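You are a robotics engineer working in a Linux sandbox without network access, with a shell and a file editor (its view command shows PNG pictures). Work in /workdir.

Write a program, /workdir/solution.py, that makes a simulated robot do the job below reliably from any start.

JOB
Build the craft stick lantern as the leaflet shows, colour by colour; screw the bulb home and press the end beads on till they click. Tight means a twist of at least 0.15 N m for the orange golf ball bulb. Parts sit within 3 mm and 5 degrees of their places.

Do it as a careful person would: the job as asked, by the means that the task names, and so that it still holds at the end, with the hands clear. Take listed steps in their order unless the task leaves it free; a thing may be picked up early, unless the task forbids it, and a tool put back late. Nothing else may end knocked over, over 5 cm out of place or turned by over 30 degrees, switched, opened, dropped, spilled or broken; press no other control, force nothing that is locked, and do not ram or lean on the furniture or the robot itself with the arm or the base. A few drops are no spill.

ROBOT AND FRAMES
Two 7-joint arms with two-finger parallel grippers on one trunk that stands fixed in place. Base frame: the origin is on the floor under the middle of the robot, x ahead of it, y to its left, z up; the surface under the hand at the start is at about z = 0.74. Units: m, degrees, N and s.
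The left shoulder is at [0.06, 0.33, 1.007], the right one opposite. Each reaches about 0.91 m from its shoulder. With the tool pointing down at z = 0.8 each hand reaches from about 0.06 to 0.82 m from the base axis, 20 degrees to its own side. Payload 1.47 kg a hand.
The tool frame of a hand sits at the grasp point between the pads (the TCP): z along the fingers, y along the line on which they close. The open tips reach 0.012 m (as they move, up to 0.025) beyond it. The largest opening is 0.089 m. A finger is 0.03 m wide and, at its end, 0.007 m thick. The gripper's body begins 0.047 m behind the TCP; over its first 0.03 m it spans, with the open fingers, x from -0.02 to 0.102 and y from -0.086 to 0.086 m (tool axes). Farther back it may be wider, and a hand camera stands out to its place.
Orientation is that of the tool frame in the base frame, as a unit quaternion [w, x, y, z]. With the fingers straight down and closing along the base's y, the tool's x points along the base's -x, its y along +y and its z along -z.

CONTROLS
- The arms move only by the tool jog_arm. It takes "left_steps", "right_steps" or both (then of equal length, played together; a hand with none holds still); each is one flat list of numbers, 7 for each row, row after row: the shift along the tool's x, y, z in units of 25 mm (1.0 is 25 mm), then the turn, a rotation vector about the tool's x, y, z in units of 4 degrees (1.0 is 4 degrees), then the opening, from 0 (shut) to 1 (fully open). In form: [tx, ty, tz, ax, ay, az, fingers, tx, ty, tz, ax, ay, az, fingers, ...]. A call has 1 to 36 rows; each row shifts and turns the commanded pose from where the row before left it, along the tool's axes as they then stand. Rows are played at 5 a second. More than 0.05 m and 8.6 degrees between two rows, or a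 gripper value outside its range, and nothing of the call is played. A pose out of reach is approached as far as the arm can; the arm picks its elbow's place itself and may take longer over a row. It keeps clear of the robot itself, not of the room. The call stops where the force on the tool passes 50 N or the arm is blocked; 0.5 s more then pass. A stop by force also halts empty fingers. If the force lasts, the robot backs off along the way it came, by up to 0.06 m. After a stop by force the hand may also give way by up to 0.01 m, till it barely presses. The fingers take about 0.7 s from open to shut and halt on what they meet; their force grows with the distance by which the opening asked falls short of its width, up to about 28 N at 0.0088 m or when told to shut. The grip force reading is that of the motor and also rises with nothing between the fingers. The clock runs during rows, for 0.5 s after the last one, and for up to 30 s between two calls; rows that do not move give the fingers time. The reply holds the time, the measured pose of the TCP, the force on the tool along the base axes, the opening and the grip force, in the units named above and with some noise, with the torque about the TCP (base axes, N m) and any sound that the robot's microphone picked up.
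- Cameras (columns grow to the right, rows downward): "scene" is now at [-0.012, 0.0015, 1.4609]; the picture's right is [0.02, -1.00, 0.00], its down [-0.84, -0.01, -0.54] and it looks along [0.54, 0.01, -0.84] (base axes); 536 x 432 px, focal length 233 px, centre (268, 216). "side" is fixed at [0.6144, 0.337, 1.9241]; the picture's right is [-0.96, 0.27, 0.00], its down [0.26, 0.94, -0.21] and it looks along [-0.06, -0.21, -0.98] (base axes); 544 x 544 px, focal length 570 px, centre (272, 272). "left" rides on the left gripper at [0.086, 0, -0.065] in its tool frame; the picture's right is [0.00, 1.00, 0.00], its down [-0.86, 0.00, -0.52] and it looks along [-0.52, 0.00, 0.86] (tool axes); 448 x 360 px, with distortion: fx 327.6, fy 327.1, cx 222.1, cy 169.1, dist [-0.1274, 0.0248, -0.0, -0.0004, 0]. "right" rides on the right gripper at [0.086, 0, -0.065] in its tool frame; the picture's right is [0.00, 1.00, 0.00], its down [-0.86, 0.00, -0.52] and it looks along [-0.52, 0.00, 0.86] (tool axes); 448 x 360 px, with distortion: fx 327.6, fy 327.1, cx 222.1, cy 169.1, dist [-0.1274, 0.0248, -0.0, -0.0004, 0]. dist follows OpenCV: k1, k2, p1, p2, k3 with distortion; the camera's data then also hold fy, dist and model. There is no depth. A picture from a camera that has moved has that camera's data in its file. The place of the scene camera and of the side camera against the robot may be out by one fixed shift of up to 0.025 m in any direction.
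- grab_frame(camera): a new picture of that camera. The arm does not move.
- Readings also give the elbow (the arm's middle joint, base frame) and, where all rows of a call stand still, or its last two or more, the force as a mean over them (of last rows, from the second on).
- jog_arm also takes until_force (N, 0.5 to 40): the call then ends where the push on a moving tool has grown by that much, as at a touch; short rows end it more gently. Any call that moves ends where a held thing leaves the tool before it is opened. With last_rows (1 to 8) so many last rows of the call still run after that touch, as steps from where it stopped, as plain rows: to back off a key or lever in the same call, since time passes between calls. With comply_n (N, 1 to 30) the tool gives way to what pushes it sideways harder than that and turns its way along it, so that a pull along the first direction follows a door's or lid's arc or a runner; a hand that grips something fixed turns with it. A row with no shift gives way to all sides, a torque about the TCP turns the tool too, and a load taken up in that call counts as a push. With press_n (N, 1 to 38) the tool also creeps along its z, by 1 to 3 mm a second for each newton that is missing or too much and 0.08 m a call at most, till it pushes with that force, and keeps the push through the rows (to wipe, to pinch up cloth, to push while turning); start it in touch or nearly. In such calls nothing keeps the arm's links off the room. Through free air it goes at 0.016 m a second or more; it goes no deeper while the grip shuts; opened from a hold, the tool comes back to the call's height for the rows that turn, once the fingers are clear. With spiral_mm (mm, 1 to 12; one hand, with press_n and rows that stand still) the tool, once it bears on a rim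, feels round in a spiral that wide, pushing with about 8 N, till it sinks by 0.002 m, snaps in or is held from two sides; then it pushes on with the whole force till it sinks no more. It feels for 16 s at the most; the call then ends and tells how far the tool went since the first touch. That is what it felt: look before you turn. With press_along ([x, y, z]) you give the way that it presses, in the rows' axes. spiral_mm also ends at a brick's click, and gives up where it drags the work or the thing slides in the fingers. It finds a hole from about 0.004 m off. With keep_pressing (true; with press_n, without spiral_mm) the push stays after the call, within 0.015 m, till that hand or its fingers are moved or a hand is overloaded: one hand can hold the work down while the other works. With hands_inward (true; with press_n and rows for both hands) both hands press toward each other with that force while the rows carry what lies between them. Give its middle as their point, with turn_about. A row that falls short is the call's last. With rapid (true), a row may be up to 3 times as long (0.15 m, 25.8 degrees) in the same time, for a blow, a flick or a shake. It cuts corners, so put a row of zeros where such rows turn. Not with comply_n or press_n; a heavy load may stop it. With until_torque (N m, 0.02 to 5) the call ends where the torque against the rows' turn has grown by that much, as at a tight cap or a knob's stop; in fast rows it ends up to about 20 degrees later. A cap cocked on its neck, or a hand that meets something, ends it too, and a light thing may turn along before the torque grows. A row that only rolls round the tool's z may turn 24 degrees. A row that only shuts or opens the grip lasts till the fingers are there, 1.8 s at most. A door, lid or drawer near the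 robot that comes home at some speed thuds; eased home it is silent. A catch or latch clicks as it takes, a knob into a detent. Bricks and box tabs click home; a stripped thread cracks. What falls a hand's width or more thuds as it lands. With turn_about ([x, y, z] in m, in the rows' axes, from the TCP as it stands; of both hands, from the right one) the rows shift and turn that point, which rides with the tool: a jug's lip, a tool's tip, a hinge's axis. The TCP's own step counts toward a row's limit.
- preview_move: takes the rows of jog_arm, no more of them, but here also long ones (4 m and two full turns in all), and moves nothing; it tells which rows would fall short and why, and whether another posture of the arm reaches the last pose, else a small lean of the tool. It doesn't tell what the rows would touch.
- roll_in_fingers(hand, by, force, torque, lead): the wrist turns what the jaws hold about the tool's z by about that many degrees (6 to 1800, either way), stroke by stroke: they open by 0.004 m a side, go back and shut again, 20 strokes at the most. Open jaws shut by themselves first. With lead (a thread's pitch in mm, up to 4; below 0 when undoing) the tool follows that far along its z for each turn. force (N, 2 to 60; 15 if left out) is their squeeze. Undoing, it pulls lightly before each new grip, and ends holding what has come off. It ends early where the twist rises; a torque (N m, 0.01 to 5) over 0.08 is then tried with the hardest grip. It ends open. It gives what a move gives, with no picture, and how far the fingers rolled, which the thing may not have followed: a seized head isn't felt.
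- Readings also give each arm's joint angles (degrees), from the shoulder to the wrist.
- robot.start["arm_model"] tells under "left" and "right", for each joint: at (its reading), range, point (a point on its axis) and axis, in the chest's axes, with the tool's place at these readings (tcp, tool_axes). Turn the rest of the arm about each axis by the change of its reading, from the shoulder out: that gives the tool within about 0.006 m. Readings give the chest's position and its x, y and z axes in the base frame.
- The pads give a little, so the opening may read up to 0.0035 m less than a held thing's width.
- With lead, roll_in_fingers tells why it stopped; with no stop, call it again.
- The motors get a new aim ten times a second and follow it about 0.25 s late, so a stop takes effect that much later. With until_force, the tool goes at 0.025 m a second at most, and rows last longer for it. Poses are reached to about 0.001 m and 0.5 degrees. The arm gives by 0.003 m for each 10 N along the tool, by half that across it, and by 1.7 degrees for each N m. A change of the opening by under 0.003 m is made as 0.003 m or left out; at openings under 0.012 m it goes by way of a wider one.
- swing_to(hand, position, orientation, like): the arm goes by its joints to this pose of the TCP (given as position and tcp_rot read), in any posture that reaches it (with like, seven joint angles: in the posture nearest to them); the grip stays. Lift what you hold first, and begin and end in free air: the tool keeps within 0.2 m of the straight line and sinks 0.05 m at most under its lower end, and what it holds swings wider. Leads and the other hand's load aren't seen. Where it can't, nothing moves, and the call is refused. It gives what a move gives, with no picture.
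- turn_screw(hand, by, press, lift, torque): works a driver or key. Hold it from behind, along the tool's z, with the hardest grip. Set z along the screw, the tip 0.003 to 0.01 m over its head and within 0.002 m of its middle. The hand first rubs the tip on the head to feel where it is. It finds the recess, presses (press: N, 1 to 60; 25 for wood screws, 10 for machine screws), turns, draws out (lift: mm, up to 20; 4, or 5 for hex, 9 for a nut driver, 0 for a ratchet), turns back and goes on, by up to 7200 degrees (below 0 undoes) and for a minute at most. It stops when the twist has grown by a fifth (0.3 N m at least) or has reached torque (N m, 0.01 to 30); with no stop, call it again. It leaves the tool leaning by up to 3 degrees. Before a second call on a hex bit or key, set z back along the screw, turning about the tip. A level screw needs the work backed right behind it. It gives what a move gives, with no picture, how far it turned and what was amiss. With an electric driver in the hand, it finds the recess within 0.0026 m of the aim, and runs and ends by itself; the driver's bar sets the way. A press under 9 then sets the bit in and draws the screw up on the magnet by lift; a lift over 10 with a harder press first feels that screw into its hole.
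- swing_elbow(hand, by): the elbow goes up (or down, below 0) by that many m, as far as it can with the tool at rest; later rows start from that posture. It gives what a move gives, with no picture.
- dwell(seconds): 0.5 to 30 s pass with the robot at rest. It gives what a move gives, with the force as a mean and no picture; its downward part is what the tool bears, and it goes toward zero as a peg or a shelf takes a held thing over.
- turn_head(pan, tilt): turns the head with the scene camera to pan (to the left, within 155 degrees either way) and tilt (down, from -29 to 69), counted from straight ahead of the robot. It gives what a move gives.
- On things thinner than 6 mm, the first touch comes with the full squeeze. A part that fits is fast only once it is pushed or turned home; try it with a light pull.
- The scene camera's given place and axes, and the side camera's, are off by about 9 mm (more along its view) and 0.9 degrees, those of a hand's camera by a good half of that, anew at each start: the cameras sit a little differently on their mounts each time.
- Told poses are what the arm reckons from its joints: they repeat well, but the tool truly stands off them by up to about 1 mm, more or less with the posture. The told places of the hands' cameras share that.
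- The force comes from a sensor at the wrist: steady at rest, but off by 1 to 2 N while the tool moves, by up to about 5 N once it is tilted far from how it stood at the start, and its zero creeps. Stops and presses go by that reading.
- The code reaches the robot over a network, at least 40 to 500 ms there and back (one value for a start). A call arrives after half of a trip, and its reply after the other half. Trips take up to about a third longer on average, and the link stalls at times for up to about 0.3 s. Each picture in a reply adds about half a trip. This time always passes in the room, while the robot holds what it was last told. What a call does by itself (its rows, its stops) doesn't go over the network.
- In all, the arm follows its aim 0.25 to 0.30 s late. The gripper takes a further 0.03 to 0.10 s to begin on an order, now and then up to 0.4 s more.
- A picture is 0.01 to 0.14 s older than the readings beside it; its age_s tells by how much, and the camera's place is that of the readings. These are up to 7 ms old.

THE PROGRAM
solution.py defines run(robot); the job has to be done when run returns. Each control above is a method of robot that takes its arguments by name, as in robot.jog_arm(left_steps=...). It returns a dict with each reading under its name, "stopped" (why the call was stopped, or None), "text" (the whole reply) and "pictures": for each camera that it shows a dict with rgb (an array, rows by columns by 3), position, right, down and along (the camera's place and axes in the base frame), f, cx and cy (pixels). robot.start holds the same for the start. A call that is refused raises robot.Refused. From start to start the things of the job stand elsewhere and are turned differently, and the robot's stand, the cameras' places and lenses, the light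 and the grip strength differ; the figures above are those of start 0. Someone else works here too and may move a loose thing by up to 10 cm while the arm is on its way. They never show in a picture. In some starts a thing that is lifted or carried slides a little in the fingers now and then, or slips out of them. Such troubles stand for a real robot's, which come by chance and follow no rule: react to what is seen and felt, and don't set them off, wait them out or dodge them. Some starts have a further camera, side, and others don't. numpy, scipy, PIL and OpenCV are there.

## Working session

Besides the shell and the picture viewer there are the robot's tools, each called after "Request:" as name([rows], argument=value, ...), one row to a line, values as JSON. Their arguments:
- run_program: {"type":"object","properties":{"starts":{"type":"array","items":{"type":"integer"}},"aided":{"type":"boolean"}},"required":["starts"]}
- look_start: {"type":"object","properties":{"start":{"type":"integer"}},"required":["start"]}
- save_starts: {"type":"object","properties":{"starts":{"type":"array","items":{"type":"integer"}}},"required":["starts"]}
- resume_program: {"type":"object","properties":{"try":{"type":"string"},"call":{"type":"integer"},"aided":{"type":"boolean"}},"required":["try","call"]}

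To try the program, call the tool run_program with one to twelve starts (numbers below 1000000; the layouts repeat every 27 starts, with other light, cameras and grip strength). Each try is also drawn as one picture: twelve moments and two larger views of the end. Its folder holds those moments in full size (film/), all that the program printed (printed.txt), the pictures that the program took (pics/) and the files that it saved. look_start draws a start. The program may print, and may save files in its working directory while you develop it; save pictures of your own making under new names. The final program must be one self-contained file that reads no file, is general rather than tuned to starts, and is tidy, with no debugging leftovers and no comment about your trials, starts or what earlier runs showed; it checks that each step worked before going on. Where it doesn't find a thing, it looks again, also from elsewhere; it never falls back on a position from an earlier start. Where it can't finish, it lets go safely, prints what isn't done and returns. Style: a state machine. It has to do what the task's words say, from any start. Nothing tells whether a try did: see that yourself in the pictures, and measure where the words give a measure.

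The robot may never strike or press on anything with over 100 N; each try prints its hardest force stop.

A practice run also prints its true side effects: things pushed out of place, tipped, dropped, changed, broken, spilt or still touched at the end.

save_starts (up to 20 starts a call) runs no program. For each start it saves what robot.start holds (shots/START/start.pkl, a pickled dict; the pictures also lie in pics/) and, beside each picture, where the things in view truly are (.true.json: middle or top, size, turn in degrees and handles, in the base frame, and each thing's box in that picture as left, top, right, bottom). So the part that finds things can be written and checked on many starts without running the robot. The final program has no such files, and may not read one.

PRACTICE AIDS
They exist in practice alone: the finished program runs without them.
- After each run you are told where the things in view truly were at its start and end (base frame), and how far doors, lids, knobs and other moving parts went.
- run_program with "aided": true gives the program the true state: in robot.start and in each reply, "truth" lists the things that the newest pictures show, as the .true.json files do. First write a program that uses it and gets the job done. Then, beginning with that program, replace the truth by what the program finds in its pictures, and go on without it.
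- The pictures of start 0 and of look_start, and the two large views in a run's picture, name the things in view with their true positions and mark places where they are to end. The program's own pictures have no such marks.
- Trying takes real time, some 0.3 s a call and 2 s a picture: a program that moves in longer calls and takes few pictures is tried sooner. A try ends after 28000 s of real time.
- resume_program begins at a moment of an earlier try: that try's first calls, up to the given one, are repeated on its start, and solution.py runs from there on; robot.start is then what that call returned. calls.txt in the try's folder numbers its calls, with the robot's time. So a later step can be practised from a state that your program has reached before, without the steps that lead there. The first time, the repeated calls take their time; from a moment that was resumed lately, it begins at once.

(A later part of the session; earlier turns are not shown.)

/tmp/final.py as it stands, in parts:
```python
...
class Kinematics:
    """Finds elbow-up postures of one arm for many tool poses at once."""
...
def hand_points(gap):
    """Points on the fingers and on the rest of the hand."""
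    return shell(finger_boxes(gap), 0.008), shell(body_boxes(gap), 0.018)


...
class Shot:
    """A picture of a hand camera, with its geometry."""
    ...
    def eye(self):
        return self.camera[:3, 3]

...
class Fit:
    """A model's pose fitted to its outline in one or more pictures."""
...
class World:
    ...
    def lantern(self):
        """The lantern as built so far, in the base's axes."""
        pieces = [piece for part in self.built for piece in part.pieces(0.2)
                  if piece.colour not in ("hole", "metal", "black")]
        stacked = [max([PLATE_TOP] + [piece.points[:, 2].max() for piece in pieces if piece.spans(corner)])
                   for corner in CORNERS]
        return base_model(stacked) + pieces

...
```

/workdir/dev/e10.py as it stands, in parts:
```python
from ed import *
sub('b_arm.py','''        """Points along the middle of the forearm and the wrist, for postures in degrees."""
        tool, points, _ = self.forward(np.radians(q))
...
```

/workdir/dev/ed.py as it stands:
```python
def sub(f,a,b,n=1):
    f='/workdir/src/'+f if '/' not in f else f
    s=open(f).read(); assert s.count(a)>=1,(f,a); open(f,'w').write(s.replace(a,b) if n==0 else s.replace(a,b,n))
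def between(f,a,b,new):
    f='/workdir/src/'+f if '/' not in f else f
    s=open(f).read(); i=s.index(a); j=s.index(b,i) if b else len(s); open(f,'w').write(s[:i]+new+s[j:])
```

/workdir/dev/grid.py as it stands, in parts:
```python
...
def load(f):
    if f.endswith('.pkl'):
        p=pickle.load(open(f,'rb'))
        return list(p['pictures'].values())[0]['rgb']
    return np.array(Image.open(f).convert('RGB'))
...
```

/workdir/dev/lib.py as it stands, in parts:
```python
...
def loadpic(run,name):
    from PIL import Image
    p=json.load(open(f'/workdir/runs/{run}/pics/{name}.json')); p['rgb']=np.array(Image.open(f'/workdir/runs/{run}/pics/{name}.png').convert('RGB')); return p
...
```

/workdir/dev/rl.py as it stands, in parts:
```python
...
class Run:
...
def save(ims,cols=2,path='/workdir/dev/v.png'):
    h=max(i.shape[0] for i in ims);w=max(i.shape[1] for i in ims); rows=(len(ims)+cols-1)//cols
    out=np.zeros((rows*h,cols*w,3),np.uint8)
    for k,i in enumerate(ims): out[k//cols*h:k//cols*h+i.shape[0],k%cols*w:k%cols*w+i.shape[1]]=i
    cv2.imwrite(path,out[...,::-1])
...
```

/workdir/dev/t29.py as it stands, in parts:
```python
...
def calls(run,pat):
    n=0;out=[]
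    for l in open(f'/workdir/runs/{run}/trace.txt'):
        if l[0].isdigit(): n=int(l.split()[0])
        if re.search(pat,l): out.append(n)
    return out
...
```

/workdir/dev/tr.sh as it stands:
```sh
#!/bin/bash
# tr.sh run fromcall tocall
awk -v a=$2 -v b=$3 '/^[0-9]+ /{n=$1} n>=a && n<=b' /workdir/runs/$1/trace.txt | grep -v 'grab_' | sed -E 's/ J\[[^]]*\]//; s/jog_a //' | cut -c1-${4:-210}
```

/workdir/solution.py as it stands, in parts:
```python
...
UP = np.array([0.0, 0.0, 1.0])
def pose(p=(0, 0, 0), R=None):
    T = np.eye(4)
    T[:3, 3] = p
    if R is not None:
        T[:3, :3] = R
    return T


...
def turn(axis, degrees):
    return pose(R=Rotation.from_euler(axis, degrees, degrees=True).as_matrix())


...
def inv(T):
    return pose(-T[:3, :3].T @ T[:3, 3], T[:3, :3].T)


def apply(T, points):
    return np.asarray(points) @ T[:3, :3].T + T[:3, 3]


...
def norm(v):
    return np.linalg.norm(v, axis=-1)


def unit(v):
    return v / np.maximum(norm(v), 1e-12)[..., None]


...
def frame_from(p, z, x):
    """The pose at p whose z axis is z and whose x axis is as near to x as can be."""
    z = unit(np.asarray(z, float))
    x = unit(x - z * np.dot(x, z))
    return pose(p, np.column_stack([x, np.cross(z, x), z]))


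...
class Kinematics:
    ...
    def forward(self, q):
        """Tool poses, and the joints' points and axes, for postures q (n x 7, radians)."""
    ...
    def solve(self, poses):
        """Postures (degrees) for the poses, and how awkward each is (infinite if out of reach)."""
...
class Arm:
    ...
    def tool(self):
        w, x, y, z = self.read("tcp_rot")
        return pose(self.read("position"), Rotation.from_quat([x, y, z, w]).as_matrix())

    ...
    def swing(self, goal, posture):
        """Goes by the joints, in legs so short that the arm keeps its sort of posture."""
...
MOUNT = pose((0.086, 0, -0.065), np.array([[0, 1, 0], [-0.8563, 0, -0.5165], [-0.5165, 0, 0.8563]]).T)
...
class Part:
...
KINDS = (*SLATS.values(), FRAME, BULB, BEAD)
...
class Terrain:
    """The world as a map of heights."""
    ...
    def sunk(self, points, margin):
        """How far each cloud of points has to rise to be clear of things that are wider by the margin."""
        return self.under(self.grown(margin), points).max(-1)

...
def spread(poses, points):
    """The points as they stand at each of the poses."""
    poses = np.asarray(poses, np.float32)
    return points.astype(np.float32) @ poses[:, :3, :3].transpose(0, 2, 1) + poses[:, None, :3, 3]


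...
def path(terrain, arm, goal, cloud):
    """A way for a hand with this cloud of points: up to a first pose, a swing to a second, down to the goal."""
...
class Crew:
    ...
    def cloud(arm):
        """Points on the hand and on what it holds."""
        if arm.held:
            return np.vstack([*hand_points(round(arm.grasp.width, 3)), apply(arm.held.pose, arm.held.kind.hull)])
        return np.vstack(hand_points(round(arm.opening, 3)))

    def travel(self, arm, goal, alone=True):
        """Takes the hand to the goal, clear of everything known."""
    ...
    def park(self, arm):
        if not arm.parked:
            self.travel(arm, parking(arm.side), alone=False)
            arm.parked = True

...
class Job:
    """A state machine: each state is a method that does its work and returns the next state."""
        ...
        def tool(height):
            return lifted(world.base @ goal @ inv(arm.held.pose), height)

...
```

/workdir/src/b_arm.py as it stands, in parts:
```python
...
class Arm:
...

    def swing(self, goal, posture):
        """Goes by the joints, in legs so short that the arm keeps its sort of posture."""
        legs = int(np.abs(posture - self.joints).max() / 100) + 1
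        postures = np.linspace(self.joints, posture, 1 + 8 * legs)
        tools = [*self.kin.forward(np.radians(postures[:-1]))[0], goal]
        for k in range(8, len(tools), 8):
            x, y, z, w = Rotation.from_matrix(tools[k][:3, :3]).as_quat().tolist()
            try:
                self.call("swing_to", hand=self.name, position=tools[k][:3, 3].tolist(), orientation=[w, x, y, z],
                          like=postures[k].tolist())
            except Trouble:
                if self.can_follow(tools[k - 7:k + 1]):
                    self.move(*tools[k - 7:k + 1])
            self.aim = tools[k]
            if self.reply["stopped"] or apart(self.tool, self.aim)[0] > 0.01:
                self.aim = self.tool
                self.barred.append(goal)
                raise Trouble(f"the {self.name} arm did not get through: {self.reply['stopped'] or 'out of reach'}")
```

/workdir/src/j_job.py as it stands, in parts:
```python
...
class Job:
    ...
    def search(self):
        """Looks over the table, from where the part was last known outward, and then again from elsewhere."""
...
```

```bash
cd /workdir && cat src/*.py > solution.py && cat >> solution.py <<'E'


def run(robot):
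    import pickle
    np.set_printoptions(precision=3, suppress=True, linewidth=200)
    d = pickle.load(open('/workdir/runs/035_start10016/snaps.pkl', 'rb'))
    robot.start.setdefault('arm_model', d['start']['arm_model'])
    job = Job(robot); w = job.world; K = {k.name: k for k in KINDS}
    w.built = [Part(K[a], b) for a, b in d['snaps'][-1][2]['built']]; w.surveyed = True
    w.base = pose((0.479, -0.12, w.table)) @ turn('z', 22)
    arm = job.crew.right; arm.opening = 0.07; home, q0 = arm.aim, arm.joints
    t = Terrain(w); target = np.array([0.555, -0.764, 0.753]); cloud = job.crew.cloud(arm)
    directions = [UP] + [apply(turn("z", az) @ turn("y", tilt), UP) for tilt in (20, 40) for az in range(0, 360, 30)]
    out = []
    for v in directions:
        for roll in range(0, 360, 30):
            T = frame_from(target + 0.198 * v, -v, np.array([0, 1.0, 0])) @ turn("z", roll) @ inv(MOUNT)
            if not np.isfinite(arm.kin.solve([T])[1][0]): continue
            try: a, b, q = path(t, arm, T, cloud)
            except Trouble: continue
            if (a - home)[2, 3] > 0.001: continue
            P = arm.kin.forward(np.radians(np.linspace(q0, q, 60)))[0]
            k = np.argmin(norm(P[:, :2, 3] - (0.572, -0.167)))
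            out.append((norm(P[k, :3, 3] - (0.572, -0.167, 0.9)) + abs(q[6] - 90) / 1000, b, q))
    call = arm.call
    def spy(control, **kw):
        before, t0 = arm.joints, arm.reply['time_s']
        try: r = call(control, **kw)
        except Trouble as e: print('   refused', e); raise
        if control == 'swing_to': print('  ', np.round(kw['like']), '->', arm.joints, r['stopped'] or '', round(r['time_s'] - t0, 1))
        return r
    arm.call = spy
    for _, b, q in sorted(out, key=lambda o: o[0])[:10]:
        print('goal', b[:3, 3], q.round(0))
        try:
            arm.swing(b, q)
            arm.call = call
            job.crew.park(arm); arm.parked = False
            job.crew.travel(arm, home)
            arm.call = spy
        except Trouble as e:
            print(e, arm.tool[:3, 3]); return
E
```

```text
(no output)
```

Request:
resume_program(try="036_start20019", call=920)

```text
start 20019: the program ran to its end; ended at 1663 s after 42 calls; force stops 0; side effects: none; picture: runs/039_start20019/film.png
truly, at the start (base frame, m): lantern base middle [0.485, -0.121, 0.813], turned -155.0 degrees; green slat middle [0.587, 0.264, 0.756], turned -85.0 degrees; green slat middle [0.401, -0.317, 0.748], turned -46.0 degrees; yellow slat middle [0.501, 0.256, 0.756], turned -85.0 degrees; yellow slat middle [0.729, 0.297, 0.752], turned -101.0 degrees; red slat middle [0.642, -0.34, 0.756], turned -90.0 degrees; red slat middle [0.63, 0.267, 0.756], turned -85.0 degrees; green slat middle [0.555, -0.34, 0.756], turned -90.0 degrees; green slat middle [0.544, 0.26, 0.756], turned -85.0 degrees; yellow slat middle [0.51, 0.151, 0.752], turned 6.0 degrees; yellow slat middle [0.685, -0.34, 0.756], turned -90.0 degrees; red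 slat middle [0.674, 0.297, 0.756], turned -84.0 degrees; red slat middle [0.599, -0.34, 0.756], turned -90.0 degrees; handle frame middle [0.708, 0.012, 0.769], turned 92.0 degrees; orange golf ball bulb middle [0.759, -0.465, 0.762], turned 80.0 degrees; blue end bead middle [0.728, -0.285, 0.757], turned 90.0 degrees
truly, at the end (base frame, m): lantern base middle [0.479, -0.12, 0.813], turned -158.0 degrees; green slat middle [0.423, -0.142, 0.821], turned 112.0 degrees; green slat middle [0.456, -0.065, 0.775], turned 22.0 degrees; yellow slat middle [0.424, -0.143, 0.791], turned 112.0 degrees; yellow slat middle [0.457, -0.065, 0.836], turned -158.0 degrees; red slat middle [0.423, -0.142, 0.851], turned 112.0 degrees; red slat middle [0.534, -0.098, 0.851], turned 112.0 degrees; green slat middle [0.534, -0.098, 0.821], turned -68.0 degrees; green slat middle [0.502, -0.176, 0.775], turned 22.0 degrees; yellow slat middle [0.502, -0.176, 0.836], turned -158.0 degrees; yellow slat middle [0.535, -0.098, 0.791], turned 112.0 degrees; red slat middle [0.501, -0.176, 0.806], turned 22.0 degrees; red slat middle [0.457, -0.065, 0.806], turned -158.0 degrees; handle frame middle [0.479, -0.121, 0.883], turned 22.0 degrees; orange golf ball bulb middle [0.479, -0.12, 0.833], turned 17.0 degrees; blue end bead middle [0.513, -0.042, 0.884], turned 113.0 degrees
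goal [ 0.555 -0.724  0.851] [-24.  30.  -9. 103. -38.  36.  87.]
   [ 20.  12.  -2. 116. -26.  33.  37.] -> [ 19.8  12.4  -2.3 115.8 -26.   33.5  36.7]  11.9
   [-24.  30.  -9. 103. -38.  36.  87.] -> [-22.8  30.  -11.1 103.2 -36.6  35.8  86.1]  2.7
goal [ 0.582 -0.708  0.868] [-16.  39. -10.  87. -45.  60.  86.]
   [-16.  39. -10.  87. -45.  60.  86.] -> [-14.3  39.3 -11.8  87.1 -43.7  59.1  85.2]  3.7
goal [ 0.543 -0.747  0.857] [-34.  31.  -4.  97. -16.  41.  95.]
   [ 17.  13.  -1. 113. -15.  36.  41.] -> [ 17.8  12.9  -2.3 112.9 -14.9  36.1  40.7]  2.8
   [-34.  31.  -4.  97. -16.  41.  95.] -> [-34.7  31.2  -3.6  96.8 -15.7  41.5  94.6]  1.9
goal [ 0.522 -0.724  0.875] [-26.  19. -17. 121. -48.   8. 101.]
   [ 20.   7.  -7. 125. -32.  19.  44.] -> [ 22.5   7.   -9.5 125.3 -31.   19.4  43.8]  2.9
   [-26.  19. -17. 121. -48.   8. 101.] -> [-24.4  19.3 -18.6 121.8 -46.6   8.  100.1]  2.3
goal [ 0.525 -0.776  0.854] [-48.  36.   2.  86.   8.  52.  94.]
   [  9.  15.   3. 108.  -3.  41.  40.] -> [  9.5  15.6   2.3 107.5  -3.   41.6  40.2]  2.8
   [-48.  36.   2.  86.   8.  52.  94.] -> [-46.9  36.4   1.1  86.4   9.4  52.3  93.3]  2.8
goal [ 0.524 -0.741  0.852] [-36.  24.  -6. 117. -13.  13.  64.]
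   [ 15.   9.  -1. 123. -14.  22.  25.] -> [ 14.9   9.2  -1.2 122.8 -13.6  22.1  25.3]  2.7
   [-36.  24.  -6. 117. -13.  13.  64.] -> [-34.5  23.5  -7.2 117.6 -10.6  12.6  62.6]  2.0
goal [ 0.54  -0.729  0.852] [-28.  27.  -8. 107. -31.  32. 114.]
   [ 18.  11.  -2. 118. -23.  31.  50.] -> [ 19.5  11.   -3.4 117.8 -22.2  31.1  50. ]  2.9
   [-28.  27.  -8. 107. -31.  32. 114.] -> [-26.7  27.4 -10.  106.9 -30.5  31.2 114. ]  2.2
goal [ 0.556 -0.76   0.859] [-36.  41.  -3.  77. -10.  60.  86.]
   [ 15.  18.   0. 103. -13.  45.  36.] -> [ 15.4  17.7   0.  103.3 -12.3  45.1  36.3]  2.7
   [-36.  41.  -3.  77. -10.  60.  86.] -> [-35.8  40.8  -2.5  77.7 -10.3  59.8  86. ]  1.9
goal [ 0.575 -0.729  0.851] [-23.  44.  -8.  78. -29.  63. 106.]
   [ 22.  19.  -3. 103. -22.  47.  46.] -> [ 22.7  19.2  -3.4 103.2 -21.9  47.   46.2]  2.9
   [-23.  44.  -8.  78. -29.  63. 106.] -> [-21.7  43.9  -9.3  77.4 -27.8  62.9 105. ]  2.8
goal [ 0.588 -0.724  0.845] [-20.  47.  -9.  74. -33.  66.  74.]
   [-20.  47.  -9.  74. -33.  66.  74.] -> [-18.9  47.7 -10.4  73.5 -31.5  65.5  73.4]  2.9
```

```bash
cd /workdir && cp solution.py dev/probe_swing.py; cp bak/final_036.py solution.py
```

```text
(no output)
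```

```bash
cd /workdir && cat src/*.py > solution.py && cat >> solution.py <<'E'


def run(robot):
    import pickle
    np.set_printoptions(precision=3, suppress=True, linewidth=200)
    d = pickle.load(open('/workdir/runs/035_start10016/snaps.pkl', 'rb'))
    robot.start.setdefault('arm_model', d['start']['arm_model'])
    job = Job(robot); w = job.world; K = {k.name: k for k in KINDS}
    w.built = [Part(K[a], b) for a, b in d['snaps'][-1][2]['built']]; w.surveyed = True
    w.base = pose((0.479, -0.12, w.table)) @ turn('z', 22)
    arm = job.crew.right; arm.opening = 0.07; home, q0 = arm.aim, arm.joints
    t = Terrain(w); target = np.array([0.555, -0.764, 0.753]); cloud = job.crew.cloud(arm)
    directions = [UP] + [apply(turn("z", az) @ turn("y", tilt), UP) for tilt in (20, 40) for az in range(0, 360, 30)]
    out = []
    for v, roll, rise, more in product(directions, range(0, 360, 30), (0, 0.03), (0, 0.06)):
        T = frame_from(target + 0.198 * v, -v, np.array([0, 1.0, 0])) @ turn("z", roll) @ inv(MOUNT)
        if T[2, 2] > -0.3 or t.sunk(apply(T, cloud), 0.03) > -0.035: continue
        T = pose(UP * rise + unit((arm.kin.shoulder - T[:3, 3]) * (1, 1, 0)) * (more and more + 0.6 * rise)) @ T
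        (q,), (c,) = arm.kin.solve([T])
        if not np.isfinite(c) or c > 3: continue
        P = arm.kin.forward(np.radians(np.linspace(q0, q, 40)))[0]
        s = t.sunk(spread(P, cloud), 0.025).max()
        if s > -0.015: continue
        k = np.argmin(norm(P[:, :2, 3] - (0.572, -0.167)))
        out.append((norm(P[k, :3, 3] - (0.572, -0.167, 0.9)), s, T, q))
    print(len(out), sum(np.abs(o[3] - q0).max() < 100 for o in out))
    def swing(T, q):
        x, y, z, w = Rotation.from_matrix(T[:3, :3]).as_quat().tolist()
        try: return arm.call("swing_to", hand='right', position=T[:3, 3].tolist(), orientation=[w, x, y, z], like=q.tolist())
        except Trouble as e: print('refused', q.round(0), str(e)[:150])
    out = sorted(out, key=lambda o: o[0] - 0.03 * (np.abs(o[3] - q0).max() < 100))[:90]
    for dist, s, T, q in out:
        legs = int(np.abs(q - q0).max() / 100) + 1
        if legs > 1: q = q0 + (q - q0) / legs; T = arm.kin.forward(np.radians(q[None]))[0][0]
        t0 = arm.reply['time_s']; r = swing(T, q)
        if not r: continue
        if r['stopped'] or np.abs(arm.joints - q).max() > 6: print(legs, round(dist, 3), round(s, 3), q.round(0), '->', arm.joints, arm.tool[:3, 3], r['stopped'], round(r['time_s'] - t0, 1))
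        if r['stopped']: return
        r = swing(home, q0)
        if not r or r['stopped']: print('back', q.round(0), arm.joints, r and r['stopped']); return
    print('all passed')
E
```

```text
(no output)
```

Request:
resume_program(try="036_start20019", call=920)

```text
start 20019: the program ran to its end; ended at 1546 s after 1 calls; force stops 1, the hardest at 50 N; side effects: lantern base is still touched; picture: runs/040_start20019/film.png
truly, at the start (base frame, m): lantern base middle [0.485, -0.121, 0.813], turned -155.0 degrees; green slat middle [0.587, 0.264, 0.756], turned -85.0 degrees; green slat middle [0.401, -0.317, 0.748], turned -46.0 degrees; yellow slat middle [0.501, 0.256, 0.756], turned -85.0 degrees; yellow slat middle [0.729, 0.297, 0.752], turned -101.0 degrees; red slat middle [0.642, -0.34, 0.756], turned -90.0 degrees; red slat middle [0.63, 0.267, 0.756], turned -85.0 degrees; green slat middle [0.555, -0.34, 0.756], turned -90.0 degrees; green slat middle [0.544, 0.26, 0.756], turned -85.0 degrees; yellow slat middle [0.51, 0.151, 0.752], turned 6.0 degrees; yellow slat middle [0.685, -0.34, 0.756], turned -90.0 degrees; red slat middle [0.674, 0.297, 0.756], turned -84.0 degrees; red slat middle [0.599, -0.34, 0.756], turned -90.0 degrees; handle frame middle [0.708, 0.012, 0.769], turned 92.0 degrees; orange golf ball bulb middle [0.759, -0.465, 0.762], turned 80.0 degrees; blue end bead middle [0.728, -0.285, 0.757], turned 90.0 degrees
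truly, at the end (base frame, m): lantern base middle [0.48, -0.121, 0.813], turned -159.0 degrees; green slat middle [0.424, -0.143, 0.821], turned 111.0 degrees; green slat middle [0.458, -0.065, 0.777], turned 22.0 degrees; yellow slat middle [0.424, -0.143, 0.791], turned 111.0 degrees; yellow slat middle [0.458, -0.065, 0.837], turned -159.0 degrees; red slat middle [0.424, -0.143, 0.852], turned 111.0 degrees; red slat middle [0.536, -0.099, 0.852], turned 111.0 degrees; green slat middle [0.535, -0.099, 0.821], turned -69.0 degrees; green slat middle [0.502, -0.177, 0.776], turned 21.0 degrees; yellow slat middle [0.502, -0.177, 0.836], turned -159.0 degrees; yellow slat middle [0.536, -0.099, 0.791], turned 111.0 degrees; red slat middle [0.501, -0.177, 0.806], turned 21.0 degrees; red slat middle [0.458, -0.065, 0.807], turned -159.0 degrees; handle frame middle [0.48, -0.122, 0.884], turned 21.0 degrees; orange golf ball bulb middle [0.48, -0.121, 0.833], turned 17.0 degrees; blue end bead middle [0.514, -0.044, 0.885], turned 112.0 degrees
192 30
1 0.053 -0.016 [-36.  24.  -6. 117. -13.  13.  64.] -> [ 23.9   6.   -4.3 125.  -22.   34.9   7.5] [ 0.569 -0.18   0.911] stopped (right hand): the force on the tool passed its limit at 50 N (the readings are from after the stop); the commanded pose is now the measured one 6.6
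```

```bash
cd /workdir && cp solution.py dev/probe_swing2.py; cp bak/final_036.py solution.py
```

```text
(no output)
```

```bash
cd /workdir/dev && cat > t112.py <<'E'
from rl import *
import re
dev=[]
for f in sorted(glob.glob('/workdir/runs/03[05]_*/trace.txt')):
    r=Run(f.split('/')[-2]); K={h[0]:Kinematics(r.start['arm_model'][h],pose(r.start["chest position"], np.array(r.start["chest axes"]).T)) for h in('left','right')}
    last={}
    for l in open(f):
        if 'REFUSED' in l: print(f.split('/')[-2],l[:170].strip())
        m=re.search(r'^(\d+) (\w+).* t=\S+ ([lr]) p.*J\[([^]]*)\]',l)
        if not m: continue
        h=m[3]; q=np.array(m[4].split(),float)
        if m[2]=='swing' and h in last and 'STOP' not in l:
            A=K[h].forward(np.radians(np.linspace(last[h],q,9)))[0][:,:3,3]
            u=unit(A[-1]-A[0]); t=np.clip((A-A[0])@u,0,norm(A[-1]-A[0]))
            dev.append((norm(A-A[0]-t[:,None]*u).max(),norm(A-np.linspace(A[0],A[-1],9)).max(),min(A[0,2],A[-1,2])-A[:,2].min(),norm(np.diff(A,axis=0)).sum()))
        last[h]=q
d=np.array(dev); print(len(d)); print(np.percentile(d,[50,90,97,99,99.9,100],axis=0))
for b in (0.05,0.1,0.12,0.15,0.2): print(b,(d[:,0]>b).sum(),(d[:,1]>b).sum())
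for s in (0.02,0.03,0.04,0.05): print('sink',s,(d[:,2]>s).sum())
E
python t112.py
```

```text
035_start10008 260 swing_to REFUSED it found no way there; nothing moved
035_start10010 850 swing_to REFUSED it found no way there; nothing moved
035_start10016 778 jog_arm REFUSED the controller broke the call off; the robot may have moved
2658
[[0.0079 0.0109 0.     0.1099]
 [0.0657 0.0682 0.0015 0.4988]
 [0.1329 0.1372 0.0079 0.7683]
 [0.1738 0.1833 0.0119 0.8773]
 [0.2123 0.2206 0.0396 0.9867]
 [0.2344 0.2515 0.0494 1.0181]]
0.05 379 414
0.1 137 142
0.12 104 108
0.15 47 59
0.2 8 14
sink 0.02 8
sink 0.03 6
sink 0.04 2
sink 0.05 0
```

```bash
cd /workdir/dev && ./tr.sh 035_start10016 772 786 230; grep -c "broke the call" ../runs/*/printed.txt | grep -v ':0'; cd ../runs/036_start20017; awk '{d=$2-p; if(d>12) print $0, "gap", d; p=$2}' calls.txt | head -30; grep -n -v "swing_to\|jog_arm\|grab_frame" calls.txt | head
```

```text
772 right=1 t=1330.0 r p[0.4237, -0.0141, 0.9189] z[ 0.49 -0.04 -0.87] F[1.1, -0.9, -0.8] T[0.12, 0.11, 0.03] g 0.0184
  held [-6.9  0.  26.6] ypr [  -0.1   29.5 -179.7] world [442.9 -15.5 899.2] ypr [175.5   0.2   0.1] rel [ 60.2  59.9 158.9] ypr [15.   0.2  0.1]
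  base [518.9  20.4 741.2] ypr [161.   -0.1   0. ] sc 0.26 blue:104/0.78 brown:133/0.59 china:13/1.00 cream:791/0.51 foot:424/0.66 green:386/0.63 hole:34/0.65 orange:101/0.75 post:44/0.75 red:404/0.61 rim:86/0.88 white:48/0.69 yel
774 right=3 t=1333.1 r p[0.4236, -0.0145, 0.9113] z[ 0.49 -0.03 -0.87] F[0.9, -1.0, -0.7] T[0.14, 0.07, 0.05] g 0.0184
775 right=7 until=5 t=1335.4 r p[0.4244, -0.0152, 0.9023] z[ 0.49 -0.03 -0.87] F[1.5, -2.1, -0.8] T[0.1, 0.07, 0.02] g 0.0184 STOP stopped in row 7 (right hand): the force on the tool changed by as much as was asked; the commanded
776 right=1 t=1336.4 r p[0.4244, -0.0152, 0.9023] z[ 0.49 -0.03 -0.87] F[1.0, -2.5, -1.5] T[0.08, 0.1, 0.0] g 0.0184
  held [-7.   0.1 26.6] ypr [  -0.1   29.4 -179.7] world [443.5 -16.4 882.6] ypr [175.8   0.1   0. ] rel [ 59.4  59.4 141.3] ypr [14.8  0.2  0. ]
778 jog_arm REFUSED the controller broke the call off; the robot may have moved
!! mount jog_arm was refused: the controller broke the call off; the robot may have moved
== recover bead call 778 t 1336.4 tries 2
779 right=1 t=1351.0 r p[0.4193, -0.0191, 0.8968] z[ 0.5  -0.04 -0.86] F[1.0, -1.0, -0.3] T[0.11, 0.04, 0.04] g 0.0184
780 right=6 t=1353.0 r p[0.4196, -0.0187, 0.947] z[ 0.5  -0.04 -0.86] F[1.1, -1.0, -0.9] T[0.12, 0.09, 0.04] g 0.0184
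781 right=1 t=1354.0 r p[0.4196, -0.0187, 0.9472] z[ 0.5  -0.04 -0.86] F[0.9, -0.9, -0.9] T[0.12, 0.07, 0.03] g 0.0184
  held [-7.1  0.1 26.5] ypr [  -0.1   29.3 -179.7] world [438.9 -20.2 927.9] ypr [174.7   0.8  -0.4] rel [ 62.6  64.5 186.6] ypr [13.7  0.9 -0.4]
== lay_aside bead call 782 t 1354.0 tries 2
783 right=36 t=1363.1 r p[0.3682, 0.229, 0.8084] z[-0.09 -0.15 -0.98] F[0.2, 0.4, -0.3] T[-0.06, 0.04, -0.03] g 0.0184
784 right=8 until=3 t=1365.5 r p[0.3682, 0.2289, 0.7694] z[-0.09 -0.15 -0.98] F[0.0, 0.3, -0.5] T[-0.06, 0.02, -0.03] g 0.0184
785 right=1 t=1366.7 r p[0.3682, 0.2289, 0.7693] z[-0.09 -0.15 -0.98] F[0.2, 0.4, -0.4] T[-0.06, 0.05, -0.03] g 0.0391
786 right=5 t=1368.4 r p[0.3683, 0.2293, 0.8196] z[-0.09 -0.15 -0.98] F[0.0, 0.4, -0.4] T[-0.06, 0.02, -0.03] g 0.0391
== search bead call 786 t 1368.4 tries 3
../runs/024_start40/printed.txt:1
../runs/035_start10016/printed.txt:1
../runs/036_start20017/printed.txt:1
28 63.1 s swing_to gap 20.8
63 139.2 s jog_arm gap 31.4
108 261.3 s roll_in_fingers gap 50.1
816 1458.1 s swing_to gap 32.2
872 1577.9 s jog_arm gap 17.7
108:108 261.3 s roll_in_fingers
```

```bash
cd /workdir/dev && python - <<'E'
from rl import *
ims=[]
for f in sorted(glob.glob('/workdir/runs/036_start20016/film/*.png')):
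    im=cv2.imread(f)[...,::-1]; im=cv2.resize(im[110:260,215:415],(400,300),interpolation=cv2.INTER_CUBIC).copy(); cv2.putText(im,f.split('/')[-1][:-4],(4,18),0,0.6,(255,0,0),2); ims.append(im)
save(ims,4)
E
```

```text
(no output)
```

View /workdir/dev/v.png

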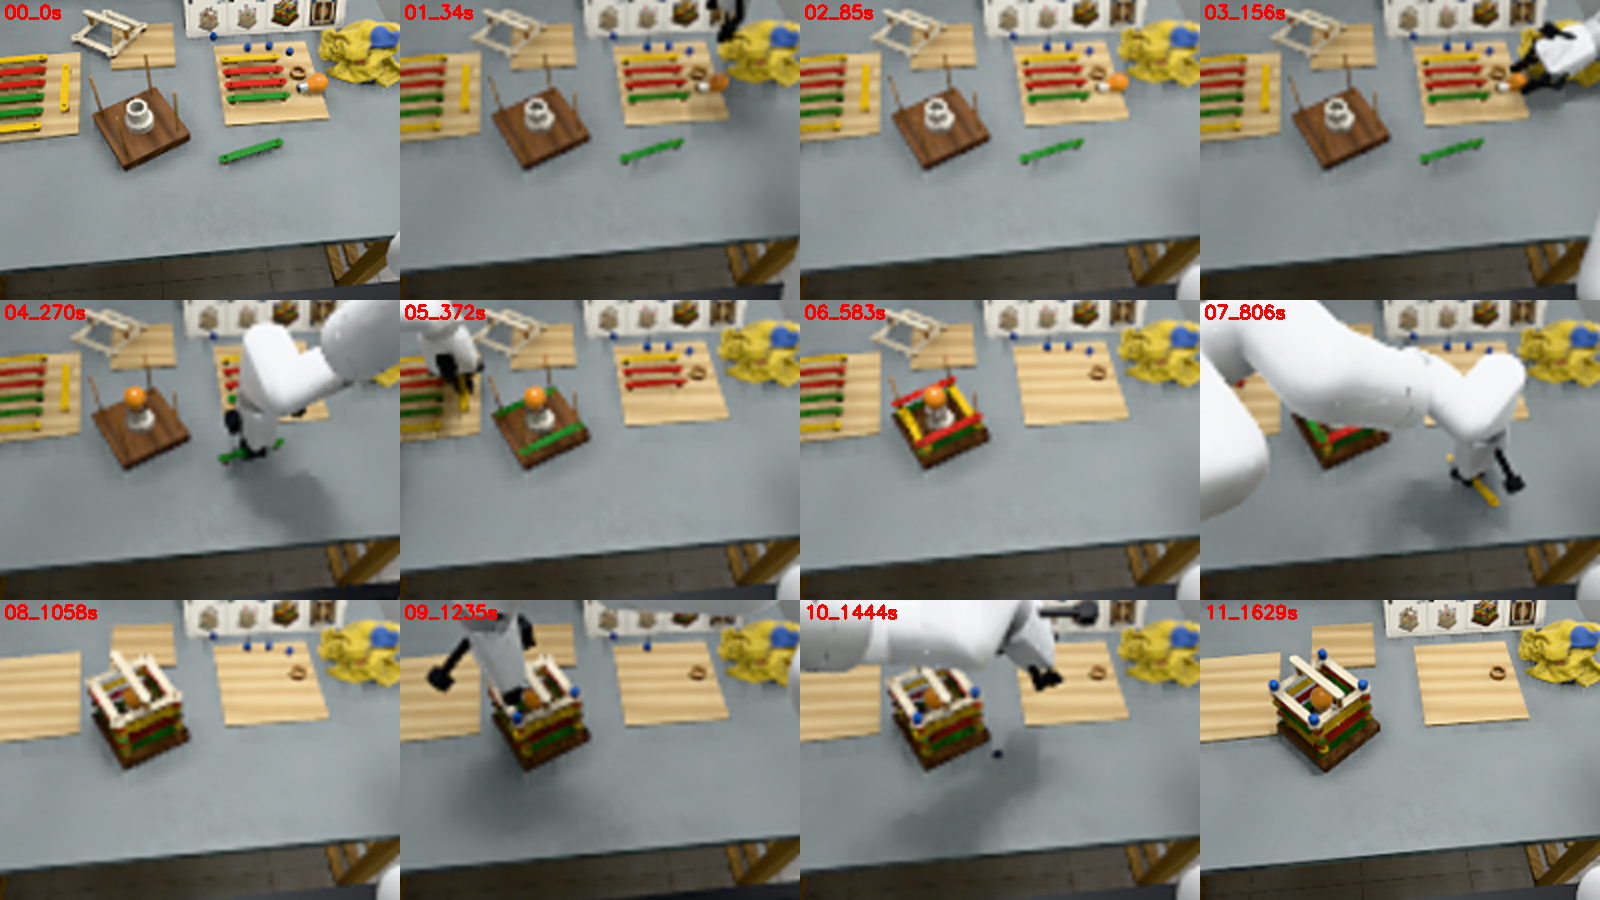

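```bash
cd /workdir/runs/036_start20016 && tail -135 calls.txt | awk '{printf "%s:%s:%s  ", $1,$2,substr($4,1,2)} END{print ""}' | fold -w 220; cd /workdir/dev; python - <<'E'
from rl import *
d='036_start20016'
fs=sorted((f.split('/')[-1][:-4] for f in glob.glob(f'/workdir/runs/{d}/pics/*.png')),key=lambda f:int(f.split('_')[0]))
grabs=[l.split() for l in open(f'/workdir/runs/{d}/calls.txt') if 'grab' in l]
r=Run('035_start10016'); w=r.job(10**6).world; w.built=w.built[:-4]; w.table=0.7405
w.base=pose((0.546,0.082,w.table))@turn('z',26+90)
for f,g in list(zip(fs[::-1],grabs[::-1]))[::-1][-42:]:
    p=loadpic(d,f); C=pose(p['position'],np.column_stack([p['right'],p['down'],p['along']])); T=C@inv(MOUNT)
    sh=Shot(p,T[:3,3],0.07,np.eye(4)); res=[]
    for B in (pose((0.546,0.082,w.table))@turn('z',116),pose((0.547,0.108,w.table))@turn('z',131)):
        fit=Fit([sh],w.lantern(),B,(0.006,0.006,0.004,1,1,4),(10,7,5,3,2)); res.append(f'{fit.support:.2f}/{fit.seen}')
    print(g[0],g[1],f,T[:3,3].round(3),T[:3,2].round(2),*res)
E
```

```text
850:1413.3:sw  851:1415.7:sw  852:1417.5:sw  853:1418.9:jo  854:1419.7:jo  855:1420.5:jo  856:1420.6:gr  857:1421.7:jo  858:1423.9:jo  859:1424.8:jo  860:1424.9:gr  861:1426.2:jo  862:1427.8:jo  863:1428.7:jo  864:1428.8
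:gr  865:1431.7:jo  866:1432.4:sw  867:1433.2:jo  868:1434.6:jo  869:1435.9:jo  870:1436.7:jo  871:1436.8:gr  872:1440.0:sw  873:1440.9:jo  874:1441.0:gr  875:1443.2:sw  876:1444.1:jo  877:1444.2:gr  878:1447.3:sw  879:1
448.1:jo  880:1448.2:gr  881:1451.1:jo  882:1452.5:sw  883:1453.3:jo  884:1453.4:gr  885:1456.8:sw  886:1457.6:jo  887:1457.7:gr  888:1461.0:sw  889:1461.9:jo  890:1462.0:gr  891:1465.0:jo  892:1467.0:sw  893:1469.0:sw  
894:1471.9:sw  895:1472.7:jo  896:1472.8:gr  897:1481.5:sw  898:1484.8:sw  899:1486.8:sw  900:1489.0:jo  901:1490.2:jo  902:1491.1:jo  903:1491.2:gr  904:1492.9:jo  905:1495.1:jo  906:1495.9:jo  907:1496.0:gr  908:1497.2
:jo  909:1498.8:jo  910:1499.6:jo  911:1499.7:gr  912:1502.9:jo  913:1503.1:pr  914:1505.9:jo  915:1507.7:sw  916:1510.3:jo  917:1511.3:jo  918:1512.4:jo  919:1514.0:jo  920:1515.7:jo  921:1517.7:sw  922:1518.6:jo  923:1
518.7:gr  924:1521.4:sw  925:1522.2:jo  926:1522.3:gr  927:1525.3:sw  928:1526.1:jo  929:1526.2:gr  930:1528.3:jo  931:1530.3:sw  932:1532.2:sw  933:1533.4:jo  934:1534.2:jo  935:1534.3:gr  936:1535.4:jo  937:1537.6:jo  
938:1538.4:jo  939:1538.5:gr  940:1539.6:jo  941:1541.3:jo  942:1542.1:jo  943:1542.2:gr  944:1551.1:jo  945:1552.9:jo  946:1553.8:jo  947:1553.9:gr  948:1563.6:jo  949:1569.2:jo  950:1572.1:sw  951:1573.7:jo  952:1573.8
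:gr  953:1578.7:sw  954:1587.0:jo  955:1591.7:jo  956:1592.5:jo  957:1592.7:gr  958:1594.6:jo  959:1595.4:jo  960:1595.5:gr  961:1597.0:jo  962:1599.1:jo  963:1599.9:jo  964:1600.0:gr  965:1601.0:jo  966:1602.4:jo  967:1
604.0:jo  968:1604.8:jo  969:1605.0:gr  970:1606.9:jo  971:1609.4:sw  972:1610.3:jo  973:1610.5:gr  974:1612.7:jo  975:1614.8:sw  976:1615.8:jo  977:1618.5:jo  978:1619.7:jo  979:1620.9:jo  980:1622.1:jo  981:1623.4:jo  
982:1624.8:jo  983:1627.2:sw  984:1629.1:sw  
775 1279.0 827_right [0.543 0.081 0.958] [ 0.15  0.08 -0.99] 0.23/1292 0.11/1201
778 1281.8 830_right [0.624 0.054 0.928] [ 0.14  0.07 -0.99] 0.27/1226 0.13/1205
782 1286.3 834_right [0.624 0.055 0.912] [ 0.13  0.07 -0.99] 0.27/1156 0.15/1186
785 1292.3 837_right [0.623 0.053 0.906] [ 0.15  0.07 -0.99] 0.25/1138 0.14/1163
790 1297.3 842_right [0.623 0.054 0.954] [ 0.15  0.08 -0.99] 0.27/1242 0.14/1234
794 1302.0 847_right [ 0.641 -0.034  1.015] [ 0.2   0.48 -0.86] 0.28/978 0.16/1120
814 1329.8 867_right [ 0.799 -0.087  0.85 ] [ 0.45 -0.26 -0.86] 0.00/0 0.00/0
817 1333.4 870_right [ 0.793 -0.129  0.846] [ 0.39  0.05 -0.92] 0.00/0 0.00/0
821 1339.5 874_right [ 0.777 -0.082  0.838] [ 0.61 -0.11 -0.79] 0.00/0 0.00/0
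825 1373.5 879_right [ 0.821 -0.11   0.822] [ 0.84  0.22 -0.5 ] 0.00/0 0.00/0
829 1377.7 883_right [ 0.822 -0.111  0.773] [ 0.84  0.22 -0.5 ] 0.00/0 0.00/0
833 1381.6 887_right [ 0.822 -0.111  0.822] [ 0.84  0.22 -0.5 ] 0.00/0 0.00/0
842 1398.8 896_right [ 0.633 -0.177  0.862] [ 0.13 -0.26 -0.96] 0.00/0 0.00/0
845 1402.5 899_right [ 0.631 -0.235  0.859] [ 0.    0.16 -0.99] 0.67/145 0.26/128
849 1409.0 903_right [ 0.591 -0.183  0.854] [ 0.39 -0.05 -0.92] 0.00/0 0.00/0
856 1420.6 910_left [ 0.621 -0.198  0.827] [ 0.74 -0.45 -0.5 ] 0.00/0 0.00/0
860 1424.9 914_left [ 0.622 -0.199  0.777] [ 0.74 -0.45 -0.5 ] 0.00/0 0.00/0
864 1428.8 918_left [ 0.622 -0.198  0.827] [ 0.74 -0.45 -0.5 ] 0.00/0 0.00/0
871 1436.8 925_left [ 0.578 -0.158  0.927] [ 0.74 -0.45 -0.5 ] 0.00/0 0.00/0
874 1441.0 928_left [ 0.508 -0.169  0.992] [ 0.28 -0.36 -0.89] 0.46/266 0.38/137
877 1444.2 932_left [ 0.491 -0.13   0.985] [ 0.29 -0.52 -0.8 ] 0.62/202 0.46/65
880 1448.2 935_left [ 0.703 -0.18   0.985] [ 0.52 -0.29 -0.8 ] 0.00/0 0.00/0
884 1453.4 939_left [ 0.315 -0.209  0.997] [ 0.17 -0.24 -0.96] 0.71/92 0.33/39
887 1457.7 942_left [ 0.443 -0.068  0.855] [ 0.14  0.1  -0.99] 0.39/571 0.22/550
890 1462.0 945_left [ 0.433 -0.04   0.853] [ 0.16 -0.   -0.99] 0.42/512 0.22/354
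896 1472.8 951_right [ 0.487 -0.087  0.841] [-0.07  0.52 -0.85] 0.15/621 0.12/439
903 1491.2 958_left [ 0.454 -0.03   0.818] [ 0.75 -0.44 -0.5 ] 0.21/447 0.17/190
907 1496.0 962_left [ 0.454 -0.031  0.769] [ 0.75 -0.44 -0.5 ] 0.37/265 0.23/107
911 1499.7 966_left [ 0.454 -0.031  0.819] [ 0.75 -0.44 -0.5 ] 0.23/442 0.16/198
923 1518.7 979_left [0.634 0.357 0.864] [ 0.16  0.11 -0.98] 0.47/17 0.51/35
926 1522.3 983_left [0.634 0.301 0.848] [ 0.2   0.48 -0.86] 0.00/0 0.00/0
929 1526.2 986_left [0.639 0.389 0.856] [-0.   -0.16 -0.99] 0.20/147 0.57/152
935 1534.3 992_left [0.629 0.355 0.827] [ 0.86 -0.02 -0.5 ] 0.00/0 0.00/0
939 1538.5 996_left [0.628 0.355 0.777] [ 0.86 -0.02 -0.5 ] 0.00/0 0.00/0
943 1542.2 1000_left [0.628 0.355 0.826] [ 0.86 -0.02 -0.5 ] 0.00/0 0.00/0
947 1553.9 1004_left [0.56  0.093 0.958] [-0.34 -0.33 -0.88] 0.11/1338 0.16/1210
952 1573.8 1009_right [ 0.557 -0.007  1.11 ] [ 0.36  0.25 -0.9 ] 0.20/844 0.28/770
957 1592.7 1014_left [0.559 0.122 0.958] [-0.24 -0.4  -0.88] 0.12/1445 0.18/1314
960 1595.5 1017_left [0.566 0.207 0.919] [-0.24 -0.4  -0.88] 0.17/1795 0.20/1828
964 1600.0 1021_left [0.565 0.207 0.898] [-0.24 -0.4  -0.88] 0.16/1792 0.23/1871
969 1605.0 1027_left [0.564 0.207 0.944] [-0.24 -0.4  -0.88] 0.17/1565 0.25/1716
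973 1610.5 1031_left [0.487 0.185 1.026] [ 0.52  0.29 -0.8 ] 0.21/960 0.28/1034
```

```bash
cd /workdir/dev && python - <<'E'
from ed import sub
sub('b_arm.py', '''    def swing(self, goal, posture):
        """Goes by the joints, in legs so short that the arm keeps its sort of posture."""
        legs = int(np.abs(posture - self.joints).max() / 100) + 1
        postures = np.linspace(self.joints, posture, 1 + 8 * legs)
''', '''    def way_to(self, posture):
        """Postures on the way, eight to a leg; a swing keeps to a leg only if that is short and nearly straight."""
        for legs in range(int(np.abs(posture - self.joints).max() / 100) + 1, 9):
            postures = np.linspace(self.joints, posture, 1 + 8 * legs)
            points = self.kin.forward(np.radians(postures))[0][:, :3, 3]
            first, middle, last = points[:-1:8], points[4::8], points[8::8]
            if norm(middle - (first + last) / 2).max() < 0.1 and (np.minimum(first, last) - middle)[:, 2].max() < 0.025:
                break
        return postures

    def swing(self, goal, posture):
        """Goes by the joints, leg by leg."""
        postures = self.way_to(posture)
''')
E
cd /workdir; awk 'length>120{print FILENAME": "FNR}' src/*.py; cat > solution.py <<'E'
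def run(robot):
    print({k: v for k, v in robot.start.items() if k.startswith("left")}, robot.start.get("stopped"))
E
```

```text
(no output)
```

Request:
resume_program(try="036_start20016", call=914)

```text
start 20016: the program ran to its end; ended at 1506 s after 0 calls; force stops 0; side effects: lantern knob0 is still touched; picture: runs/041_start20016/film.png
truly, at the start (base frame, m): lantern base middle [0.546, 0.082, 0.813], turned 26.0 degrees; green slat middle [0.648, 0.374, 0.756], turned -87.0 degrees; green slat middle [0.463, -0.152, 0.748], turned -75.0 degrees; yellow slat middle [0.562, 0.37, 0.756], turned -87.0 degrees; yellow slat middle [0.777, 0.381, 0.756], turned -87.0 degrees; red slat middle [0.692, -0.19, 0.756], turned -90.0 degrees; red slat middle [0.691, 0.377, 0.756], turned -87.0 degrees; green slat middle [0.605, -0.19, 0.756], turned -90.0 degrees; green slat middle [0.605, 0.372, 0.756], turned -87.0 degrees; yellow slat middle [0.676, 0.256, 0.756], turned 3.0 degrees; yellow slat middle [0.735, -0.19, 0.756], turned -90.0 degrees; red slat middle [0.734, 0.379, 0.756], turned -87.0 degrees; red slat middle [0.648, -0.19, 0.756], turned -90.0 degrees; handle frame middle [0.866, 0.161, 0.769], turned 142.0 degrees; orange golf ball bulb middle [0.626, -0.319, 0.767], turned 18.0 degrees; blue end bead middle [0.834, -0.108, 0.749], turned -13.0 degrees
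truly, at the end (base frame, m): lantern base middle [0.545, 0.081, 0.813], turned 26.0 degrees; green slat middle [0.572, 0.027, 0.821], turned -153.0 degrees; green slat middle [0.492, 0.055, 0.775], turned 116.0 degrees; yellow slat middle [0.6, 0.108, 0.836], turned -64.0 degrees; yellow slat middle [0.492, 0.054, 0.836], turned 116.0 degrees; red slat middle [0.599, 0.108, 0.806], turned 116.0 degrees; red slat middle [0.572, 0.027, 0.851], turned 26.0 degrees; green slat middle [0.599, 0.108, 0.775], turned -63.0 degrees; green slat middle [0.518, 0.135, 0.821], turned 26.0 degrees; yellow slat middle [0.571, 0.027, 0.791], turned 26.0 degrees; yellow slat middle [0.519, 0.134, 0.791], turned -154.0 degrees; red slat middle [0.519, 0.135, 0.851], turned 26.0 degrees; red slat middle [0.491, 0.055, 0.806], turned -64.0 degrees; handle frame middle [0.546, 0.081, 0.883], turned 116.0 degrees; orange golf ball bulb middle [0.545, 0.081, 0.833], turned -82.0 degrees; blue end bead middle [0.625, 0.003, 0.89], turned 35.0 degrees
{'left_position': [0.6253, 0.0085, 0.9129], 'left_tcp_rot': [0.168, 0.94, -0.202, 0.216], 'left_contact_force': [0.1, -1.2, 0.1], 'left_wrist_torque': [0.17, 0.14, 0.02], 'left_finger_gap': 0.0189, 'left_grip_force': 27.9, 'left_joint angles': [35.4, 22.1, -7.4, 108.3, 35.5, 23.6, -24.5], 'left_elbow': [0.1928, 0.244, 1.2589], "left joints allow a turn about the tool's z of": [210.0, -210.0]} None
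```

```bash
cd /workdir && cp bak/final_036.py solution.py
```

```text
(no output)
```

```bash
cd /workdir/dev && cat > t113.py <<'E'
from rl import *
d='036_start20016'
r=Run('035_start10016'); job=r.job(10**6); w=job.world; w.built=w.built[:-1]; w.table=0.7405; w.leaflet=None; w.votes[:]=0
w.base=pose((0.545,0.081,w.table))@turn('z',116); t=Terrain(w); arm=job.crew.left; k=arm.kin
p=loadpic(d,'966_left'); T0=pose(p['position'],np.column_stack([p['right'],p['down'],p['along']]))@inv(MOUNT)
qm=np.array([35.4, 22.1, -7.4, 108.3, 35.5, 23.6, -24.5]); M=k.forward(np.radians(qm[None]))[0][0]
print('mid',M[:3,3],k.solve([M]))
cloud=np.vstack([*hand_points(0.019),np.array([(0,0,0.024)])+0.0095*np.vstack([np.eye(3),-np.eye(3)])])
back = unit((k.shoulder - T0[:3, 3]) * (1, 1, 0))
for rise in (0.03,0.06,0.1,0.14,0.19):
  for pull in (0,0.6*rise,0.6*rise+0.06):
    T=pose(UP*rise+back*pull)@T0; q=k.solve([T])[0][0]; qe=2*qm-q; E=k.forward(np.radians(qe[None]))[0][0]
    P=k.forward(np.radians(np.linspace(q,qe,41)))[0]
    print(rise,round(pull,3),q.round(0),qe.round(0),E[:3,3].round(3),E[:3,2].round(2),'sunk',t.sunk(spread(P,cloud),0.025).max().round(3))
E
python t113.py
```

```text
mid [0.6252 0.0088 0.9125] (array([[ 21.8927,  21.8924,   7.1908, 109.2599,  24.7781,  21.1424, -17.3669]]), array([0.1081]))
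0.03 0 [ 56.  28.  -3. 146.  24. -54.  -1.] [ 14.  16. -12.  70.  47. 102. -48.] [0.552 0.106 1.193] [-0.19 -0.66 -0.72] sunk 0.094
0.03 0.018 [ 56.  27.  -2. 150.  24. -57.  -0.] [ 14.  17. -12.  67.  47. 104. -49.] [0.552 0.108 1.201] [-0.19 -0.65 -0.73] sunk 0.097
0.03 0.078 [ 56.  24.   0. 161.  25. -64.   2.] [ 15.  20. -15.  56.  46. 111. -51.] [0.545 0.117 1.229] [-0.2  -0.6  -0.77] sunk 0.103
0.06 0 [ 57.  22.  -3. 148.  27. -50.  -4.] [ 14.  22. -12.  69.  44.  97. -45.] [0.593 0.116 1.135] [-0.17 -0.63 -0.76] sunk 0.072
0.06 0.036 [ 56.  19.  -1. 155.  27. -54.  -3.] [ 14.  26. -14.  62.  44. 101. -46.] [0.599 0.119 1.145] [-0.17 -0.6  -0.78] sunk 0.076
0.06 0.096 [ 55.  14.   3. 166.  28. -60.  -1.] [ 16.  30. -18.  51.  43. 107. -48.] [0.604 0.128 1.158] [-0.17 -0.52 -0.84] sunk 0.082
0.1 0 [ 57.  14.  -2. 148.  32. -44. -10.] [ 14.  31. -13.  68.  39.  91. -39.] [0.638 0.145 1.044] [-0.15 -0.53 -0.83] sunk 0.044
0.1 0.06 [ 54.   6.   4. 160.  33. -49.  -9.] [ 17.  38. -19.  57.  38.  96. -40.] [0.658 0.149 1.039] [-0.15 -0.44 -0.89] sunk 0.048
0.1 0.12 [ 35.  -1.  27. 170.  36. -51.  -6.] [ 35.  46. -42.  47.  35.  99. -43.] [0.66  0.112 1.035] [-0.07 -0.11 -0.99] sunk 0.046
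0.14 0 [ 54.   6.   3. 147.  40. -38. -20.] [ 17.  38. -18.  69.  31.  85. -29.] [0.659 0.195 0.945] [-0.17 -0.33 -0.93] sunk 0.02
0.14 0.084 [  5. -13.  53. 166.  31. -35.  -2.] [ 66.  57. -68.  51.  40.  83. -47.] [ 0.644 -0.051  1.009] [ 0.27  0.11 -0.96] sunk 0.021
0.14 0.144 [  8. -42.  41. 170.  -9. -25.  36.] [ 62.  86. -56.  47.  80.  72. -85.] [ 0.551 -0.185  0.667] [-0.15 -0.26 -0.95] sunk 0.106
0.19 0 [-30. -23.  72. 150.  -6. -21.  29.] [101.  67. -86.  67.  77.  68. -78.] [ 0.438 -0.32   1.005] [ 0.3  -0.39 -0.87] sunk 0.013
0.19 0.114 [ 11. -39.  33. 170. -13. -17.  33.] [ 60.  83. -48.  47.  84.  64. -82.] [ 0.572 -0.222  0.693] [-0.1  -0.45 -0.89] sunk 0.078
0.19 0.174 [ 33. -66.  13. 170. -22.   3.  37.] [ 38. 110. -28.  47.  93.  45. -86.] [0.556 0.058 0.359] [-0.06 -0.44 -0.89] sunk 0.582
```

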